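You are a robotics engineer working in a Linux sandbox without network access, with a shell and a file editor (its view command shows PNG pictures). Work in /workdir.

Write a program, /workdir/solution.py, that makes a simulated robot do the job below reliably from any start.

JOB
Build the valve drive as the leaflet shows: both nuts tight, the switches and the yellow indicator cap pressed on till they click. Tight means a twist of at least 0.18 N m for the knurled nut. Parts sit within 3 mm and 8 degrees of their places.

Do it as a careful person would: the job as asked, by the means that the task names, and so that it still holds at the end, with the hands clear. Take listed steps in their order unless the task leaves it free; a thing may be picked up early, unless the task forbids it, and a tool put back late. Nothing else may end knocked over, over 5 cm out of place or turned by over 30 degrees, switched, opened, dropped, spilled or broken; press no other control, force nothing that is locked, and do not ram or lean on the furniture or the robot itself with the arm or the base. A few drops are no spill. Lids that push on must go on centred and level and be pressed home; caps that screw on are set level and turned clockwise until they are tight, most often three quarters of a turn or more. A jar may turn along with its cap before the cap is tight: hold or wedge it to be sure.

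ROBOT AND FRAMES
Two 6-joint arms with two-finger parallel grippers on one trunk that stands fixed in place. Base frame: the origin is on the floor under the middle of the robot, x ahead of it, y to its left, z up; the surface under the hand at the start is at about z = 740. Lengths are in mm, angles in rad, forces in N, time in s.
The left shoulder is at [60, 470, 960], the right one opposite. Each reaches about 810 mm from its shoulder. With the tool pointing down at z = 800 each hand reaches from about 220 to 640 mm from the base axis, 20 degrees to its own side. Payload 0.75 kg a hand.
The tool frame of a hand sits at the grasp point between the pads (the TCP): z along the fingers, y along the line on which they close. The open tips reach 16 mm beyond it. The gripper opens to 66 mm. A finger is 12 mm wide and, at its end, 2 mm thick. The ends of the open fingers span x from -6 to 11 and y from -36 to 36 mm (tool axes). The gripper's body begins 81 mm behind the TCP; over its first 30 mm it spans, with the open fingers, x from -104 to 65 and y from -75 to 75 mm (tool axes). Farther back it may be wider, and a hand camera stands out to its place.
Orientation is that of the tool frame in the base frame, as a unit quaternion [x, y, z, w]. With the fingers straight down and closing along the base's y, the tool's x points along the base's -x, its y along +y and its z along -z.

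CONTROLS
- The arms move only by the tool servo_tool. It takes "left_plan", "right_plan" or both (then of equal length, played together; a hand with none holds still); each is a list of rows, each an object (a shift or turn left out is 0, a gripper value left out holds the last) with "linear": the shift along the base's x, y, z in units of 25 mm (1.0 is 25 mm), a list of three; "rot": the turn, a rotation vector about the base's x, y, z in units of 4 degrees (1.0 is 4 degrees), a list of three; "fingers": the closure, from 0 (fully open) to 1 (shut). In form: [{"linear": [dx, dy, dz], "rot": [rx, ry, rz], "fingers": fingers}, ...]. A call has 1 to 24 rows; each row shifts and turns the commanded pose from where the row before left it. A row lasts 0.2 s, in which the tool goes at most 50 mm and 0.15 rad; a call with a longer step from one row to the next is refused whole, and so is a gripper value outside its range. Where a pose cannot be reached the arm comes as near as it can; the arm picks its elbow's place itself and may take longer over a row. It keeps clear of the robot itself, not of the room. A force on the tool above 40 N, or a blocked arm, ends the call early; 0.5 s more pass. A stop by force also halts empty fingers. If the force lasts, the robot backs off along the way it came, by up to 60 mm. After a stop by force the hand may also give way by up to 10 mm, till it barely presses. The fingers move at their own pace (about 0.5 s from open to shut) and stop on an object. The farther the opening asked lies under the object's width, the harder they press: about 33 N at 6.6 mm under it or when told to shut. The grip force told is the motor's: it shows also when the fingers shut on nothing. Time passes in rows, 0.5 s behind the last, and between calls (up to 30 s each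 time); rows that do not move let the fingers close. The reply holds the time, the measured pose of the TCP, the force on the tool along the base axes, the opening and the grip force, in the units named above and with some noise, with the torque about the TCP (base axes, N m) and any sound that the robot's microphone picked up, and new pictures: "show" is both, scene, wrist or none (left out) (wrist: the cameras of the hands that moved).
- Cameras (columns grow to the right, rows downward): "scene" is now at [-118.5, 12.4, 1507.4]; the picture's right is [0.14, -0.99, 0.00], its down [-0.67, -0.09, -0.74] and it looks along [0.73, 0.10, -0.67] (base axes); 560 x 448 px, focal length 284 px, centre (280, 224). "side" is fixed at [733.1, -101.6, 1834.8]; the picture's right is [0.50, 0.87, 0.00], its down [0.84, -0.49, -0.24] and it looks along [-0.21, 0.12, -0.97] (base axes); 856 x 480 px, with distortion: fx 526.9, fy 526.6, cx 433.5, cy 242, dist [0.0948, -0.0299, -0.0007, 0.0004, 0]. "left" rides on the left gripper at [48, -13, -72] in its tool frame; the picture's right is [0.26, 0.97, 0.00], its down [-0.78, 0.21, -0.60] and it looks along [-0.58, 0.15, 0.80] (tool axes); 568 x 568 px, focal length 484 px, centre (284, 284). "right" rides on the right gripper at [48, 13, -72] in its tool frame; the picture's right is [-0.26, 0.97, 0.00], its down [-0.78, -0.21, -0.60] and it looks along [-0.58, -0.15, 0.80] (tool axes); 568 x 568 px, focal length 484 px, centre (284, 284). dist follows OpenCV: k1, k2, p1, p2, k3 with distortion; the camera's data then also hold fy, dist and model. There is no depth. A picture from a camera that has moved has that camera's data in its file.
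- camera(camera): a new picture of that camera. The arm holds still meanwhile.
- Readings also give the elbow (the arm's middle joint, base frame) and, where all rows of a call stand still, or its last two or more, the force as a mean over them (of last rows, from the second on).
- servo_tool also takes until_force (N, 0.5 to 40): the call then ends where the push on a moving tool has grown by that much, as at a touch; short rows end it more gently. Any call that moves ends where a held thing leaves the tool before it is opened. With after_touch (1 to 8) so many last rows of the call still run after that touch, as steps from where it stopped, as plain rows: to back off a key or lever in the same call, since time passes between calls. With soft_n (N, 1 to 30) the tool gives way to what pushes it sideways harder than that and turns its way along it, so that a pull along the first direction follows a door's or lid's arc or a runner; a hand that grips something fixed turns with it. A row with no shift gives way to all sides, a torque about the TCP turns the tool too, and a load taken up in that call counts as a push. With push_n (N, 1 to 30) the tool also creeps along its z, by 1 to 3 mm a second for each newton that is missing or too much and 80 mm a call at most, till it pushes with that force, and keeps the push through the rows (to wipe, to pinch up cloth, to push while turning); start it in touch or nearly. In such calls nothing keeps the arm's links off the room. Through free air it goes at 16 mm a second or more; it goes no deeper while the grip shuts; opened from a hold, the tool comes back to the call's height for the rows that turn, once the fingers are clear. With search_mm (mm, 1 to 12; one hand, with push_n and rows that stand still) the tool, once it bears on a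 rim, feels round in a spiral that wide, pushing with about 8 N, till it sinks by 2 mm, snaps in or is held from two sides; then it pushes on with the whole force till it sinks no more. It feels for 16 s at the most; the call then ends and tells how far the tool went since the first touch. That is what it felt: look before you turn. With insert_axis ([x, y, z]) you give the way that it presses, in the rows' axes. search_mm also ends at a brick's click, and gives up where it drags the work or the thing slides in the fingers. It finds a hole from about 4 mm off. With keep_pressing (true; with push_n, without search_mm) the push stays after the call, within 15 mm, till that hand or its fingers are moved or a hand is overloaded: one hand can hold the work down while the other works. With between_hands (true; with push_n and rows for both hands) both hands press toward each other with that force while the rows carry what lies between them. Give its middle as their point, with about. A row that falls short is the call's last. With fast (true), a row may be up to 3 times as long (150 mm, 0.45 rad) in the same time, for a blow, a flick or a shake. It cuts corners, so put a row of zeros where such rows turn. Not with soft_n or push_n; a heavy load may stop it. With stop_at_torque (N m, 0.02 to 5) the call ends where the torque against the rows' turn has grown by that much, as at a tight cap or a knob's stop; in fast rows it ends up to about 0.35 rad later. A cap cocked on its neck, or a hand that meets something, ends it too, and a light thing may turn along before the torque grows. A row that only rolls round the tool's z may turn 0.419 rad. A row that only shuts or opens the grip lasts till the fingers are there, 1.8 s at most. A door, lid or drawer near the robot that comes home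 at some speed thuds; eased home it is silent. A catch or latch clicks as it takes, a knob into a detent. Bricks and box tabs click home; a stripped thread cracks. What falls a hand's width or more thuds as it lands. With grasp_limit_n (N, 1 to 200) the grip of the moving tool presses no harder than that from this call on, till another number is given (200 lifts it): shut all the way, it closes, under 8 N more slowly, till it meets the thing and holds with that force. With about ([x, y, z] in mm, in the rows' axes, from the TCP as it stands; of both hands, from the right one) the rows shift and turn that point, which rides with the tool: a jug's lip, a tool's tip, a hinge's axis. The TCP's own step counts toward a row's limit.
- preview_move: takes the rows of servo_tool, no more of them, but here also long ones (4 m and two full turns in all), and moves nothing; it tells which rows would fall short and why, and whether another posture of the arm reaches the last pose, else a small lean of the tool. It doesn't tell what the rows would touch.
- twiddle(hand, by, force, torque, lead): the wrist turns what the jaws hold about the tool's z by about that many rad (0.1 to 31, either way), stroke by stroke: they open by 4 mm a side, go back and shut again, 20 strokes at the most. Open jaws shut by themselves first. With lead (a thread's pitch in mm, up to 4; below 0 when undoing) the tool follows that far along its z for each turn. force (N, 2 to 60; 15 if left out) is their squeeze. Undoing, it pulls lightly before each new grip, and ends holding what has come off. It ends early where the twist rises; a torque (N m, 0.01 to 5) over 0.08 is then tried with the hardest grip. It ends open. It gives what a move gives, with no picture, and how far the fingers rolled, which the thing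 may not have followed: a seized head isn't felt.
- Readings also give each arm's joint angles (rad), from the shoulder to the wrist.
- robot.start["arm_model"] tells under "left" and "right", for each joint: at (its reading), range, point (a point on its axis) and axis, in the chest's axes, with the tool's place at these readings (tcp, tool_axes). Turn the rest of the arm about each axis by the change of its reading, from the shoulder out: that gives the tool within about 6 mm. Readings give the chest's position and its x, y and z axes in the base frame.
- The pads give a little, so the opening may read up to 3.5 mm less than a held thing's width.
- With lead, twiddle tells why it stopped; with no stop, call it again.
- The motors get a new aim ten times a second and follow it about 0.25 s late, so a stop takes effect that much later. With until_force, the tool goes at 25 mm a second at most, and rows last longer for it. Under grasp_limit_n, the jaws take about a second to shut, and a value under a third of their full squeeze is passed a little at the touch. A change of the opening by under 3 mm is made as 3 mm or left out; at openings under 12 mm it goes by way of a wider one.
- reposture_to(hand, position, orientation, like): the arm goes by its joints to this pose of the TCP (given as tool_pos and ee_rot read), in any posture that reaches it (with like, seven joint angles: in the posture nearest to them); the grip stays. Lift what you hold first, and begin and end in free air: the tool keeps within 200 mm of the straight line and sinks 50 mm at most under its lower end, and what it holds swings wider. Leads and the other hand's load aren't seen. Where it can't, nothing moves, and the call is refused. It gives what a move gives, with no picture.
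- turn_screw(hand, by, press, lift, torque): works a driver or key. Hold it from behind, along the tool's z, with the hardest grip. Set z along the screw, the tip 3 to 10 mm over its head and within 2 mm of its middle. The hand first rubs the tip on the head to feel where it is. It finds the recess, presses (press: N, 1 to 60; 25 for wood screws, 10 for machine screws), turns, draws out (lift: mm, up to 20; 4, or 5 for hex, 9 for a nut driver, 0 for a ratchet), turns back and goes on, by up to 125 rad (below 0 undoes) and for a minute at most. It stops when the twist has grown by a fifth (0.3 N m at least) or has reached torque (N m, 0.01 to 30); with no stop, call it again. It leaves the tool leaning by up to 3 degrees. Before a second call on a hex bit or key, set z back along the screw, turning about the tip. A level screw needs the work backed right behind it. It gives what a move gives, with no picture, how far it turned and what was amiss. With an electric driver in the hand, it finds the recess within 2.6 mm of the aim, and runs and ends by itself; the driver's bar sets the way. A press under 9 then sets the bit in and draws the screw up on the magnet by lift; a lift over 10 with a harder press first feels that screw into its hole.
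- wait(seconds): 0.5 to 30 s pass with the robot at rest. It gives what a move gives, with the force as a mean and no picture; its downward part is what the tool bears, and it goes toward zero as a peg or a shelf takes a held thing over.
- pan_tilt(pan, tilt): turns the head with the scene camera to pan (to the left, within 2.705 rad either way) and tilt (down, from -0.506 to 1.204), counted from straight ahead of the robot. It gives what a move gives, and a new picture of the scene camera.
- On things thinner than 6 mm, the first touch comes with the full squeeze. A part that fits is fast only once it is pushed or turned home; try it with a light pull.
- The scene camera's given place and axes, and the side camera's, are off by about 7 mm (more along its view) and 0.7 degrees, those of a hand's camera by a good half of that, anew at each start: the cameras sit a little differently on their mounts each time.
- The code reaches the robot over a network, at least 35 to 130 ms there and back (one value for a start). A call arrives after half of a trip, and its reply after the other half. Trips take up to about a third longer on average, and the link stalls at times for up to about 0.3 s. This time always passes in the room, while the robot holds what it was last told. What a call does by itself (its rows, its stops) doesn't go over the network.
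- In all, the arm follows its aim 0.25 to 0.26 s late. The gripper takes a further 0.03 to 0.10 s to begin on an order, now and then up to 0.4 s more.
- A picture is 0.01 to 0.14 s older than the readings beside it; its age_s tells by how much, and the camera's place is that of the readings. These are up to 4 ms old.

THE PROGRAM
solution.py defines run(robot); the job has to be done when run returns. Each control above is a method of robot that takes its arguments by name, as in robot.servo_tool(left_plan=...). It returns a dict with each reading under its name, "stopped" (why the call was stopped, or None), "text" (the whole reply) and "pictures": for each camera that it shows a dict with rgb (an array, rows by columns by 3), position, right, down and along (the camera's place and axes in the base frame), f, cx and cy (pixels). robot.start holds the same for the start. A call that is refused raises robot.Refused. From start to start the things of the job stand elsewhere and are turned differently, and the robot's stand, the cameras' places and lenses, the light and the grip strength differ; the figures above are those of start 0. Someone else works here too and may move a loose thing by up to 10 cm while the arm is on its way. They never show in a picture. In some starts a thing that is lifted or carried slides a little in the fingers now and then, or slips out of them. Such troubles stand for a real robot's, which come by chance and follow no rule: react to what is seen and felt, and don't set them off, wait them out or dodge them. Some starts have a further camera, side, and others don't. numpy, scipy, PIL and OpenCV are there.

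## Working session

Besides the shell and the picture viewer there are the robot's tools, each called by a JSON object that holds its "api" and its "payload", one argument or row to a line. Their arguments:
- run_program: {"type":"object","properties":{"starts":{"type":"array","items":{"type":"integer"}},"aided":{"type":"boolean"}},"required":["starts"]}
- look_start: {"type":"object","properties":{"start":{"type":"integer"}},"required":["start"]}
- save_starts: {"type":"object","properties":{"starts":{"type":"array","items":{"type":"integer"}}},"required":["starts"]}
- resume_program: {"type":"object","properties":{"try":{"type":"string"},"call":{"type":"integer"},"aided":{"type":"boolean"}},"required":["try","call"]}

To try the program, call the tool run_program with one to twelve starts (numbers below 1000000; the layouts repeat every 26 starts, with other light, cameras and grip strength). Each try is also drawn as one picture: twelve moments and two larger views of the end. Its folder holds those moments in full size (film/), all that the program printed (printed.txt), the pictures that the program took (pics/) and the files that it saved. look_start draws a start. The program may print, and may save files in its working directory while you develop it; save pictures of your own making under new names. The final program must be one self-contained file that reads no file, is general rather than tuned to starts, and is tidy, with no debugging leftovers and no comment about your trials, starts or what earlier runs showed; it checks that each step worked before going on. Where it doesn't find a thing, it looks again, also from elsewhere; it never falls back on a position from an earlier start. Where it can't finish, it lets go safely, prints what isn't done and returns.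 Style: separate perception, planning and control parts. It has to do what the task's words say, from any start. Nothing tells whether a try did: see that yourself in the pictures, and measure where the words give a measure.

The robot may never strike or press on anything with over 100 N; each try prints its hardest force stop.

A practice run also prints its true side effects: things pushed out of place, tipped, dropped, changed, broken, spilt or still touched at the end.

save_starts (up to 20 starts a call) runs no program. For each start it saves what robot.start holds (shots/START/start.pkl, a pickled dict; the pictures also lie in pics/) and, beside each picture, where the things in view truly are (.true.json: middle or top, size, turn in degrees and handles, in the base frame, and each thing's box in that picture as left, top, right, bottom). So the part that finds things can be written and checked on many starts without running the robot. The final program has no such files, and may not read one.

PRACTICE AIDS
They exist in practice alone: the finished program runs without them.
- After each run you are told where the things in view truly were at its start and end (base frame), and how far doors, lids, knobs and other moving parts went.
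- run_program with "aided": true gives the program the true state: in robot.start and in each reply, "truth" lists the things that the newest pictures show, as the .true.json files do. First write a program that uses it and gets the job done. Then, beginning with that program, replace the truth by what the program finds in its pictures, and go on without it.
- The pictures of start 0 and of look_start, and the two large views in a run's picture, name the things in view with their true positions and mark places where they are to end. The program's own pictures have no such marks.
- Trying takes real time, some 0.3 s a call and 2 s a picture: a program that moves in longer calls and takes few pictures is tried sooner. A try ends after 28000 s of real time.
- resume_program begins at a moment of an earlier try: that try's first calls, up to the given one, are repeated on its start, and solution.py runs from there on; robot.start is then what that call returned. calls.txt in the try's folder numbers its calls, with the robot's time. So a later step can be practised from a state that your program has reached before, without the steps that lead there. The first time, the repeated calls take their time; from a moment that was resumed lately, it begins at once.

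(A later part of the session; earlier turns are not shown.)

View /tmp/m.png

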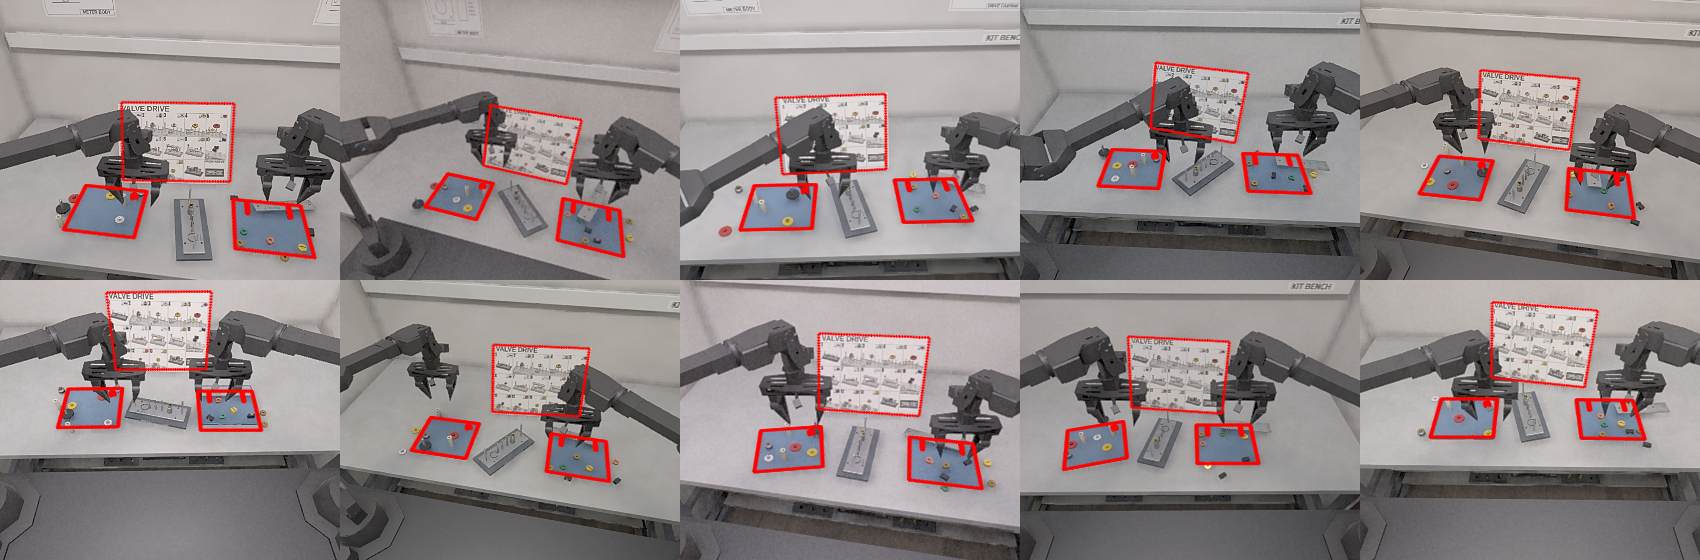

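```bash
cd /workdir && ls -la . src dev tools runs && wc -l src/*.py dev/*.py tools/*.py
```

```text
.:
total 44
drwxr-xr-x  9 agent agent 4096 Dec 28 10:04 .
drwxr-xr-x 22 root  root  4096 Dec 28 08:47 ..
drwxr-xr-x  3 agent agent 4096 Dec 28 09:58 dev
drwxr-xr-x  2 agent agent 4096 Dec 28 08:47 pics
drwxr-xr-x 29 agent agent 4096 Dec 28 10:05 runs
drwxr-xr-x 28 agent agent 4096 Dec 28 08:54 shots
-rw-r--r--  1 agent agent 1521 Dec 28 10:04 solution.py
drwxr-xr-x  3 agent agent 4096 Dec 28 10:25 src
drwxr-xr-x  3 agent agent 4096 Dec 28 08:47 start0
drwxr-xr-x  2 agent agent 4096 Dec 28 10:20 tools

dev:
total 32
drwxr-xr-x 3 agent agent 4096 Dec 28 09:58 .
drwxr-xr-x 9 agent agent 4096 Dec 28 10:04 ..
drwxr-xr-x 2 agent agent 4096 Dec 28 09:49 __pycache__
-rw-r--r-- 1 agent agent 1659 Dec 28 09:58 data.py
-rw-r--r-- 1 agent agent 1621 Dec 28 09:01 kin.py
-rw-r--r-- 1 agent agent 1377 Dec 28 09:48 rig.py
-rw-r--r-- 1 agent agent 1229 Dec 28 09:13 simple.py
-rw-r--r-- 1 agent agent 2732 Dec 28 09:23 viz.py

runs:
total 116
drwxr-xr-x 29 agent agent 4096 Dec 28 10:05 .
drwxr-xr-x  9 agent agent 4096 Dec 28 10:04 ..
drwxr-xr-x  4 agent agent 4096 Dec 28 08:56 003_start0
drwxr-xr-x  4 agent agent 4096 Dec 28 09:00 004_start0
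drwxr-xr-x  4 agent agent 4096 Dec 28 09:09 005_start0
drwxr-xr-x  4 agent agent 4096 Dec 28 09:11 006_start0
drwxr-xr-x  4 agent agent 4096 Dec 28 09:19 007_start0
drwxr-xr-x  4 agent agent 4096 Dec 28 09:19 007_start20
drwxr-xr-x  4 agent agent 4096 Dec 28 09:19 007_start3
drwxr-xr-x  4 agent agent 4096 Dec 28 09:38 008_start1
drwxr-xr-x  4 agent agent 4096 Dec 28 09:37 008_start2
drwxr-xr-x  4 agent agent 4096 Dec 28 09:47 009_start0
drwxr-xr-x  4 agent agent 4096 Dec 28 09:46 009_start1
drwxr-xr-x  4 agent agent 4096 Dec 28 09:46 009_start2
drwxr-xr-x  4 agent agent 4096 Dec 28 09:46 009_start3
drwxr-xr-x  4 agent agent 4096 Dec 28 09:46 009_start4
drwxr-xr-x  4 agent agent 4096 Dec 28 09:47 009_start5
drwxr-xr-x  4 agent agent 4096 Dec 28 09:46 009_start6
drwxr-xr-x  4 agent agent 4096 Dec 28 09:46 009_start7
drwxr-xr-x  4 agent agent 4096 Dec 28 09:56 010_start10
drwxr-xr-x  4 agent agent 4096 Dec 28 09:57 010_start13
drwxr-xr-x  4 agent agent 4096 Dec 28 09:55 010_start2
drwxr-xr-x  4 agent agent 4096 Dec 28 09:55 010_start4
drwxr-xr-x  4 agent agent 4096 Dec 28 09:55 010_start7
drwxr-xr-x  4 agent agent 4096 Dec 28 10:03 011_start0
drwxr-xr-x  4 agent agent 4096 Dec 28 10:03 011_start1
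drwxr-xr-x  4 agent agent 4096 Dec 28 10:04 011_start2
drwxr-xr-x  4 agent agent 4096 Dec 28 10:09 012_start0
drwxr-xr-x  4 agent agent 4096 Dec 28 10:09 012_start1

src:
total 96
drwxr-xr-x 3 agent agent  4096 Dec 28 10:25 .
drwxr-xr-x 9 agent agent  4096 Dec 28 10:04 ..
drwxr-xr-x 2 agent agent  4096 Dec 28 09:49 __pycache__
-rw-r--r-- 1 agent agent  8890 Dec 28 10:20 s10_geometry.py
-rw-r--r-- 1 agent agent  8673 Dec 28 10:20 s20_models.py
-rw-r--r-- 1 agent agent  3822 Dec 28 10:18 s22_job.py
-rw-r--r-- 1 agent agent  3317 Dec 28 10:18 s25_kinematics.py
-rw-r--r-- 1 agent agent 12954 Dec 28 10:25 s30_tracking.py
-rw-r--r-- 1 agent agent  3514 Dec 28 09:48 s35_calibration.py
-rw-r--r-- 1 agent agent  2931 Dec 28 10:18 s38_room.py
-rw-r--r-- 1 agent agent  2638 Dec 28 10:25 s40_finding.py
-rw-r--r-- 1 agent agent 10863 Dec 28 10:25 s45_planning.py
-rw-r--r-- 1 agent agent  9225 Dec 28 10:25 s50_arm.py

tools:
total 60
drwxr-xr-x 2 agent agent 4096 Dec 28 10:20 .
drwxr-xr-x 9 agent agent 4096 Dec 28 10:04 ..
-rw-r--r-- 1 agent agent  610 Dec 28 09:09 an1.py
-rw-r--r-- 1 agent agent 1192 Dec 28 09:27 an_ctl.py
-rw-r--r-- 1 agent agent  990 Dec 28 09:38 an_ctl2.py
-rw-r--r-- 1 agent agent  685 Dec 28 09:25 an_err.py
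-rw-r--r-- 1 agent agent 1628 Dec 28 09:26 an_err2.py
-rw-r--r-- 1 agent agent 3111 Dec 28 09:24 fit_cast.py
-rw-r--r-- 1 agent agent 2011 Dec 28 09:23 fit_fingers.py
-rw-r--r-- 1 agent agent 5566 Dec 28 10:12 fit_parts.py
-rw-r--r-- 1 agent agent  605 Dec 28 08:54 layouts.py
-rw-r--r-- 1 agent agent  787 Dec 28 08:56 mont.py
-rw-r--r-- 1 agent agent 2162 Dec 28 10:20 plan_test.py
-rw-r--r-- 1 agent agent  994 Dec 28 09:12 reach.py
  233 src/s10_geometry.py
  198 src/s20_models.py
   72 src/s22_job.py
   66 src/s25_kinematics.py
  257 src/s30_tracking.py
   83 src/s35_calibration.py
   71 src/s38_room.py
   44 src/s40_finding.py
  192 src/s45_planning.py
  176 src/s50_arm.py
   28 dev/data.py
   35 dev/kin.py
   27 dev/rig.py
   23 dev/simple.py
   44 dev/viz.py
    9 tools/an1.py
   21 tools/an_ctl.py
   17 tools/an_ctl2.py
   14 tools/an_err.py
   30 tools/an_err2.py
   39 tools/fit_cast.py
   38 tools/fit_fingers.py
   77 tools/fit_parts.py
   10 tools/layouts.py
   17 tools/mont.py
   37 tools/plan_test.py
   20 tools/reach.py
 1878 total
```

```bash
cd /workdir && cat src/s10_geometry.py src/s20_models.py
```

```text
import functools
import itertools

import cv2
import numpy as np
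from scipy.optimize import least_squares
from scipy.spatial import ConvexHull
from scipy.spatial.transform import Rotation

# =====================================================================================
# Geometry: poses are 4 x 4 matrices, lengths are mm, angles are rad
# =====================================================================================

DEG = np.pi / 180
X, Y, Z = np.eye(3)


def rot_x(a):
    c, s = np.cos(a), np.sin(a)
    return np.array([[1, 0, 0], [0, c, -s], [0, s, c]])


def rot_y(a):
    c, s = np.cos(a), np.sin(a)
    return np.array([[c, 0, s], [0, 1, 0], [-s, 0, c]])


def rot_z(a):
    c, s = np.cos(a), np.sin(a)
    return np.array([[c, -s, 0], [s, c, 0], [0, 0, 1]])


def rot(vector):
    return cv2.Rodrigues(np.asarray(vector, float))[0]


def rotvec(R):
    return Rotation.from_matrix(R).as_rotvec()


def pose(p=(0, 0, 0), R=None):
    T = np.eye(4)
    T[:3, 3] = p
    if R is not None:
        T[:3, :3] = R
    return T


def inv(T):
    return pose(-T[:3, :3].T @ T[:3, 3], T[:3, :3].T)


def apply(T, points):
    return np.asarray(points, float) @ T[:3, :3].T + T[:3, 3]


def nudged(T, step):
    """T shifted by step[:3] and turned about its own origin by step[3:] (parent's axes)."""
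    return pose(T[:3, 3] + step[:3], rot(step[3:]) @ T[:3, :3])


def shifted(T, shift):
    return pose(T[:3, 3] + shift, T[:3, :3])


def turned(T, vector, centre):
    """T turned by a rotation vector about a point."""
    R = rot(vector)
    return pose(centre + R @ (T[:3, 3] - centre), R @ T[:3, :3])


def gap(goal, T):
    """The step that nudges T onto goal."""
    return np.r_[goal[:3, 3] - T[:3, 3], rotvec(goal[:3, :3] @ T[:3, :3].T)]


def norm(v):
    return float(np.linalg.norm(v))


def unit(v):
    return v / max(norm(v), 1e-9)


def wrap(angle, period=2 * np.pi):
    return (angle + period / 2) % period - period / 2


def heading(v):
    return float(np.arctan2(v[1], v[0]))


def angle_between(a, b):
    return float(np.arccos(np.clip(unit(a) @ unit(b), -1, 1)))


def shortest_turn(a, b):
    """Rotation vector that takes direction a to direction b."""
    return unit(np.cross(a, b)) * angle_between(a, b)


def skew(v):
    return np.array([[0, -v[2], v[1]], [v[2], 0, -v[0]], [-v[1], v[0], 0]])


class Body:
    """A rigid shape: convex solids that hide and collide, and edges that show in pictures."""

    def __init__(self):
        self.cylinders = np.zeros((0, 5))    # x, y, radius, bottom, top
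        self.hulls = []                      # (corners, planes)
        self.outlines = np.zeros((0, 6))     # cylinders whose sides show, and their weight
        self.points = np.zeros((0, 3))
        self.tangents = np.zeros((0, 3))
        self.weights = np.zeros(0)

    def edge(self, points, tangents, weight):
        if weight:
            self.points = np.vstack([self.points, points])
            self.tangents = np.vstack([self.tangents, np.broadcast_to(tangents, points.shape)])
            self.weights = np.r_[self.weights, np.full(len(points), float(weight))]
        return self

    def line(self, a, b, count, weight=1.0):
        a, b = np.array(a, float), np.array(b, float)
        along = (np.arange(count)[:, None] + 0.5) / count
        return self.edge(a + along * (b - a), unit(b - a), weight)

    def circle(self, x, y, z, radius, count=32, weight=1.0, arc=(0, 2 * np.pi)):
        a = arc[0] + (arc[1] - arc[0]) * (np.arange(count) + 0.5) / count
        c, s, o = np.cos(a), np.sin(a), np.zeros(count)
        return self.edge(np.c_[x + radius * c, y + radius * s, z + o], np.c_[-s, c, o], weight)

    def cylinder(self, x, y, radius, bottom, top, sides=1.0):
        self.cylinders = np.vstack([self.cylinders, [x, y, radius, bottom, top]])
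        if sides:
            self.outlines = np.vstack([self.outlines, [x, y, radius, bottom, top, sides]])
        return self

    def hull(self, corners):
        corners = np.array(corners, float)
        planes = np.unique(ConvexHull(corners).equations.round(5), axis=0)
        self.hulls.append((corners, planes))
        return self

    def box(self, xs, ys, zs):
        return self.hull(list(itertools.product(xs, ys, zs)))

    def rectangle(self, xs, ys, z, counts, weight=1.0):
        for y in ys:
            self.line((xs[0], y, z), (xs[1], y, z), counts[0], weight)
        for x in xs:
            self.line((x, ys[0], z), (x, ys[1], z), counts[1], weight)
        return self

    def add(self, other, T, weight=1.0):
        """Join another body at pose T, which has to keep its cylinders upright."""
        def moved(rows):
            rows = rows.copy()
            rows[:, :2] = rows[:, :2] @ T[:2, :2].T + T[:2, 3]
            rows[:, 3:5] += T[2, 3]
            return rows
        self.cylinders = np.vstack([self.cylinders, moved(other.cylinders)])
        for corners, planes in other.hulls:
            self.hulls.append((apply(T, corners), planes @ inv(T)))
        if weight:
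            self.outlines = np.vstack([self.outlines, moved(other.outlines) * [1, 1, 1, 1, 1, weight]])
            self.points = np.vstack([self.points, apply(T, other.points)])
            self.tangents = np.vstack([self.tangents, other.tangents @ T[:3, :3].T])
            self.weights = np.r_[self.weights, other.weights * weight]
        return self

    def corners(self):
        """Points whose convex hull holds all solids."""
        a = np.arange(8) * np.pi / 4
        rings = [np.c_[x + 1.08 * radius * np.cos(a), y + 1.08 * radius * np.sin(a), np.full(8, z)]
                 for x, y, radius, bottom, top in self.cylinders for z in (bottom, top)]
        return np.vstack(rings + [corners for corners, _ in self.hulls])

    def edges(self, eye, per_side=8):
        """All edge samples as seen from eye, with the sides of the cylinders."""
        x, y, radius, bottom, top, weight = self.outlines.T
        away = np.hypot(eye[0] - x, eye[1] - y)
        half = np.arccos(np.clip(radius / np.maximum(away, 1e-6), 0, 1))
        angle = np.arctan2(eye[1] - y, eye[0] - x)[:, None] + half[:, None] * [-1, 1]
        sides = np.empty((len(x), 2, per_side, 3))
        sides[..., 0] = (x[:, None] + radius[:, None] * np.cos(angle))[..., None]
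        sides[..., 1] = (y[:, None] + radius[:, None] * np.sin(angle))[..., None]
        along = (np.arange(per_side) + 1) / (per_side + 1)
        sides[..., 2] = (bottom[:, None] + (top - bottom)[:, None] * along)[:, None]
        weight = np.repeat(weight * (away > 1.5 * radius), 2 * per_side)
        sides = sides.reshape(-1, 3)
        return (np.vstack([self.points, sides]),
                np.vstack([self.tangents, np.tile(Z, (len(sides), 1))]),
                np.r_[self.weights, weight])

    def hides(self, points, eye, margin=-0.15):
        """Which of the points lie behind the solids, grown by margin, as seen from eye."""
        ray = eye - points
        ray[np.abs(ray) < 1e-9] = 1e-9
        hidden = np.zeros(len(points), bool)
        if len(self.cylinders):
            x, y, radius, bottom, top = self.cylinders.T
            ox, oy = points[:, :1] - x, points[:, 1:2] - y
            a = ray[:, :1] ** 2 + ray[:, 1:2] ** 2
            b = (ox * ray[:, :1] + oy * ray[:, 1:2]) / a
            root = np.sqrt(np.maximum(b * b - (ox * ox + oy * oy - (radius + margin) ** 2) / a, 0))
            low = (bottom - margin - points[:, 2:]) / ray[:, 2:]
            high = (top + margin - points[:, 2:]) / ray[:, 2:]
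            enter = np.maximum(np.maximum(-b - root, np.minimum(low, high)), 0)
            leave = np.minimum(np.minimum(-b + root, np.maximum(low, high)), 1)
            hidden |= (leave > enter).any(1)
        for _, planes in self.hulls:
            height = points @ planes[:, :3].T + planes[:, 3] - margin
            rate = ray @ planes[:, :3].T
            cross = -height / np.where(np.abs(rate) < 1e-9, 1e-9, rate)
            enter = np.where(rate <= -1e-9, cross, 0).max(1)
            leave = np.where(rate > -1e-9, cross, 1).min(1)
            hidden |= np.minimum(leave, 1) > np.maximum(enter, 0)
        return hidden

    def distance(self, points):
        """Signed distance of points from the solids (a lower bound near the corners of hulls)."""
        nearest = np.full(points.shape[:-1], np.inf)
        if len(self.cylinders):
            x, y, radius, bottom, top = self.cylinders.T
            out = np.hypot(points[..., :1] - x, points[..., 1:2] - y) - radius
            up = np.maximum(bottom - points[..., 2:], points[..., 2:] - top)
            apart = np.hypot(np.maximum(out, 0), np.maximum(up, 0))
            nearest = (apart + np.minimum(np.maximum(out, up), 0)).min(-1)
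        for _, planes in self.hulls:
            nearest = np.minimum(nearest, (points @ planes[:, :3].T + planes[:, 3]).max(-1))
        return nearest
from s10_geometry import *  # LINK

# =====================================================================================
# Shapes of the gripper, the casting and the parts
# =====================================================================================

HANDS = ("left", "right")
SIDE = {"left": -1, "right": 1}
FULL_OPENING = 66.0
TIP = np.array([4.2, 0.0, 16.0])         # middle of the fingertips in the tool frame


def nominal_mount(hand):
    along = unit(np.array([-0.5766, -0.1529 * SIDE[hand], 0.8026]))
    right = unit(np.cross(along, Z))
    return pose([48.3, 12.94 * SIDE[hand], -72.0], np.c_[right, np.cross(along, right), along])


def finger_point(side, opening, x, back, out=0.0):
    """A point of a finger, back mm behind its tip and out mm outside its inner face."""
    return (x, side * (opening / 2 + 0.088 * back + out), TIP[2] - back)


def fingers_body(opening):
    body = Body()
    for side in (-1, 1):
        def at(x, back, out=0.0):
            return finger_point(side, opening, x, back, out)
        body.line(at(9.2, 0), at(-0.8, 0), 8, 1.5)
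        body.line(at(-0.8, 0), at(-17.8, 50), 24)
        body.line(at(9.2, 0), at(19.2, 50), 16, 0.5)
        body.line(at(9.2, 0, 1.6), at(19.2, 50, 18.6), 24)
        body.line(at(3.1, 18), at(8.8, 46), 12, 0.5)
        body.line(at(3.1, 18), at(-6.6, 46), 12, 0.5)
    return body


def finger_solids(opening):
    body = Body()
    for side in (-1, 1):
        def section(xs, back, thick):
            return [finger_point(side, opening, x, back, out) for x in xs for out in (0, thick)]
        body.hull(section((-0.8, 9.2), 0, 1.6) + section((-26.3, 24.2), 75, 27))
        body.hull(section((10, 21.5), 59, 23) + section((10, 29), 64, 26)
                  + section((10, 33), 72, 28) + section((10, 33), 85, 28))
    return body


@functools.lru_cache(64)
def gripper_points(hand, opening):
    """Points on the skin of the fingers and of the gripper's body (tool frame)."""
    fingers, body = [], []
    for side in (-1, 1):
        for back in (0, 3, 7, 12, 18, 25, 33, 42, 52, 62, 72):
            across = np.linspace(-0.8 - 0.34 * back, 9.2 + 0.2 * back + 9 * (back > 65), 3 + back // 20)
            fingers += [finger_point(side, opening, x, back, out)
                        for x in across for out in (0, 1.6 + 0.34 * back)]
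    rail = (-24, 34), (-75, 75), (-104, -80)
    camera = (38, 64), (13 * SIDE[hand] - 13, 13 * SIDE[hand] + 13), (-97, -71)
    bracket = (-108, -58), (-26, 26), (-140, -99)
    for xs, ys, zs in (rail, camera, bracket):
        grid = [np.linspace(a, b, int((b - a) / 13) + 1) for a, b in (xs, ys)]
        body += [(x, y, z) for x in grid[0] for y in grid[1] for z in zs if z == zs[1] or x in xs or y in ys]
    return np.array(fingers), np.array(body)


# The casting's frame lies on the bench under its middle, with x toward the output wheel.
BENCH_Z = 740.0
DECK = 24.0
MOTOR_X, PIN_X, BUSH_X, POST_X = -55.0, (-34.0, -10.0, 17.0), 47.0, (-96.0, 96.0)
SHOULDERS = (45.0, 52.0, 59.0)
RING_TOP, PIN_TOP, BUSH_TOP, POST_TOP = 29.0, 81.0, 65.0, 95.0
TRAY_FLOOR, PLATE = 5.0, 4.8
SWITCH_X, SWITCH_Y = 13.0, 16.3
LABEL_X, LABEL_Y = (-85.0, -25.3), (-20.3, -13.9)


def casting_body():
    body = Body()
    body.box((-124.6, 124.6), (-54.7, 54.7), (0, 13.3))
    body.rectangle((-124.6, 124.6), (-54.7, 54.7), 13.3, (50, 24))
    body.box((-111.1, 111.1), (-33.7, 33.7), (13.3, 22.5))
    body.rectangle((-111.1, 111.1), (-33.7, 33.7), 22.5, (44, 14), 0.7)
    for x, y in itertools.product((-76, 76), (-26, 26)):
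        body.circle(x, y, DECK + 0.65, 3.5, 16, 1.5)
    body.cylinder(MOTOR_X, 0, 16, 22.5, RING_TOP, 0)
    body.circle(MOTOR_X, 0, 28.7, 15.6, 40, 0.7).circle(MOTOR_X, 0, DECK, 16, 40, 0.5)
    for x, shoulder in zip(PIN_X, SHOULDERS):
        body.cylinder(x, 0, 4, 22.5, shoulder - 0.2).cylinder(x, 0, 2.5, shoulder - 0.2, PIN_TOP - 2)
        body.circle(x, 0, shoulder - 0.2, 4, 12).circle(x, 0, DECK, 4, 12)
        body.circle(x, 0, PIN_TOP - 2, 2.5, 10, 0.5)
    body.cylinder(BUSH_X, 0, 10.5, 22.5, 53.5).cylinder(BUSH_X, 0, 7.4, 53.5, BUSH_TOP)
    body.circle(BUSH_X, 0, BUSH_TOP, 7.4, 24).circle(BUSH_X, 0, BUSH_TOP, 4.9, 24)
    body.circle(BUSH_X, 0, 53.5, 7.4, 24).circle(BUSH_X, 0, 53.5, 10.5, 24, 0.5)
    body.circle(BUSH_X, 0, DECK, 10.5, 24)
    for x in POST_X:
        body.cylinder(x, 0, 3.8, 22.5, POST_TOP - 1)
        body.circle(x, 0, DECK, 3.8, 12).circle(x, 0, POST_TOP - 1.2, 3.8, 12, 0.5)
    return body


def tray_body(side):
    """The rim and the rests of a tray; its floor is left out."""
    body = Body()
    for s in (-1, 1):
        body.box((s * 101, s * 105), (-119, 119), (0, 9)).box((-105, 105), (s * 115, s * 119), (0, 9))
        if side == "right":
            xs, ys = (37, 89), (s * 67, s * 75)
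            body.box(xs, ys, (0, 14.5)).rectangle(xs, ys, 14.5, (12, 2))
    if side == "left":
        body.cylinder(67, -79, 8.4, 0, 20.4).circle(67, -79, 20.4, 8.4, 16).circle(67, -79, 20.4, 5.5, 16)
    body.rectangle((-105, 105), (-119, 119), 9, (36, 40))
    return body.rectangle((-101, 101), (-115, 115), 9, (24, 26), 0.4)


def leaflet_body():
    """The sheet on its stand: x points away from the reader, the origin is under its lower edge."""
    def at(y, up):
        return up * np.sin(30 * DEG), y, up * np.cos(30 * DEG)
    body = Body().hull([at(y, up) for y in (-210, 210) for up in (0, 297)] + [(160, -210, 0), (160, 210, 0)])
    for y in (-210, 210):
        body.line(at(y, 0), at(y, 297), 30)
    return body.line(at(-210, 0), at(210, 0), 40).line(at(-210, 297), at(210, 297), 40)


def toothed(body, count, z):
    """Add the upper edges of a ring of module 1 teeth."""
    radius = count / 2
    for k in range(count):
        def at(out, aside):
            return rot_z(2 * np.pi * k / count) @ [radius + out, aside, z]
        body.line(at(1.05, -0.35), at(1.05, 0.35), 1, 0.7)
        for s in (-1, 1):
            body.line(at(-0.6, s * (radius - 0.6) / radius), at(0.8, s * 0.5), 1)
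    return body


def motor_body():
    body = Body().cylinder(0, 0, 14, 0, 19, 0.5).cylinder(0, 0, 6, 19, 29, 0).circle(0, 0, 29.2, 1.4, 10)
    for z in (9, 15.5, 19):
        body.circle(0, 0, z, 14.1, 40)
    return toothed(body, 12, 29)


def gear_body(teeth):
    body = Body().cylinder(0, 0, teeth / 2 - 0.5, 0, 5.8, 0).cylinder(0, 0, 6, 5.8, 15, 0)
    return toothed(body.circle(0, 0, 15, 2.55, 20, 2), teeth, 5.8)


def wheel_body():
    body = Body().cylinder(0, 0, 4.5, 0, 24, 0.5).cylinder(0, 0, 23.5, 24, 29.8, 0)
    body.cylinder(0, 0, 5.05, 29.8, 67.8, 2).circle(0, 0, 69, 3.85, 20).circle(0, 0, 29.8, 5.05, 20)
    return toothed(body, 48, 29.8)


def sleeve_body():
    body = Body().cylinder(0, 0, 9.1, 0, 52, 2).circle(0, 0, 0, 9.1).circle(0, 0, 52, 9.1)
    return body.circle(0, 0, 52, 5.5, 20, 0.5).circle(0, 0, 51.9, 4.1, 20, 0.7)


def plate_body():
    xs, ys = (-110, 110), (-26.05, 26.05)
    body = Body().box(xs, ys, (0, PLATE)).rectangle(xs, ys, PLATE, (60, 16)).rectangle(xs, ys, 0, (60, 16), 0.5)
    for x, radius in zip(POST_X + PIN_X + (BUSH_X,), (4.3, 4.3, 2.95, 2.95, 2.95, 5.5)):
        body.circle(x, 0, PLATE, radius, 20, 1.5)
    for x, y in itertools.product((SWITCH_X - 9, SWITCH_X + 9), (-SWITCH_Y, SWITCH_Y)):
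        body.cylinder(x, y, 1.4, PLATE, 12, 0.7).circle(x, y, PLATE, 1.4, 8, 0.5)
    return body.rectangle(LABEL_X, LABEL_Y, PLATE + 0.1, (24, 5))


def nut_body():
    body = Body().cylinder(0, 0, 12.6, 0, 14, 0.5).circle(0, 0, 14, 12.35, 48)
    return body.circle(0, 0, 14, 4.3, 24).circle(0, 0, 0.2, 12.7, 48, 0.4)


def switch_body():
    xs, ys, button = (-13.75, 13.75), (-5.7, 5.7), ((-3.9, 3.9), (-2.45, 2.45))
    body = Body().box(xs, ys, (0, 16.7)).box(*button, (16.7, 18.8))
    for z, weight in ((0, 1), (9, 0.5), (16.7, 1)):
        body.rectangle(xs, ys, z, (14, 6), weight)
    for x, y in itertools.product(xs, ys):
        body.line((x, y, 0), (x, y, 16.7), 9)
    return body.rectangle(*button, 16.7, (6, 4)).rectangle(*button, 18.8, (6, 4))


def cam_body():
    """The nose points along -y."""
    body = Body().cylinder(0, 0, 11.5, 0, 9).cylinder(0, -10.7, 5, 0, 9)
    for z, weight in ((9, 1), (0, 0.7)):
        body.circle(0, 0, z, 11.5, 40, weight, (-65 * DEG, 245 * DEG))
        body.circle(0, -10.7, z, 5, 14, weight, (175 * DEG, 365 * DEG))
    return body.circle(0, 0, 9, 6.3, 20, 0.4).circle(0, 0, 8.9, 5.15, 24)


def cap_body():
    body = Body().cylinder(0, 0, 13, 0, 12.5).cylinder(0, 0, 11, 12.5, 15, 0).circle(0, 0, 0, 13, 40)
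    body.circle(0, 0, 12.5, 13, 40, 0.7).circle(0, 0, 15, 11, 40, 0.5)
    return body.rectangle((-10, 10), (-1.35, 1.35), 15.1, (14, 3))
```

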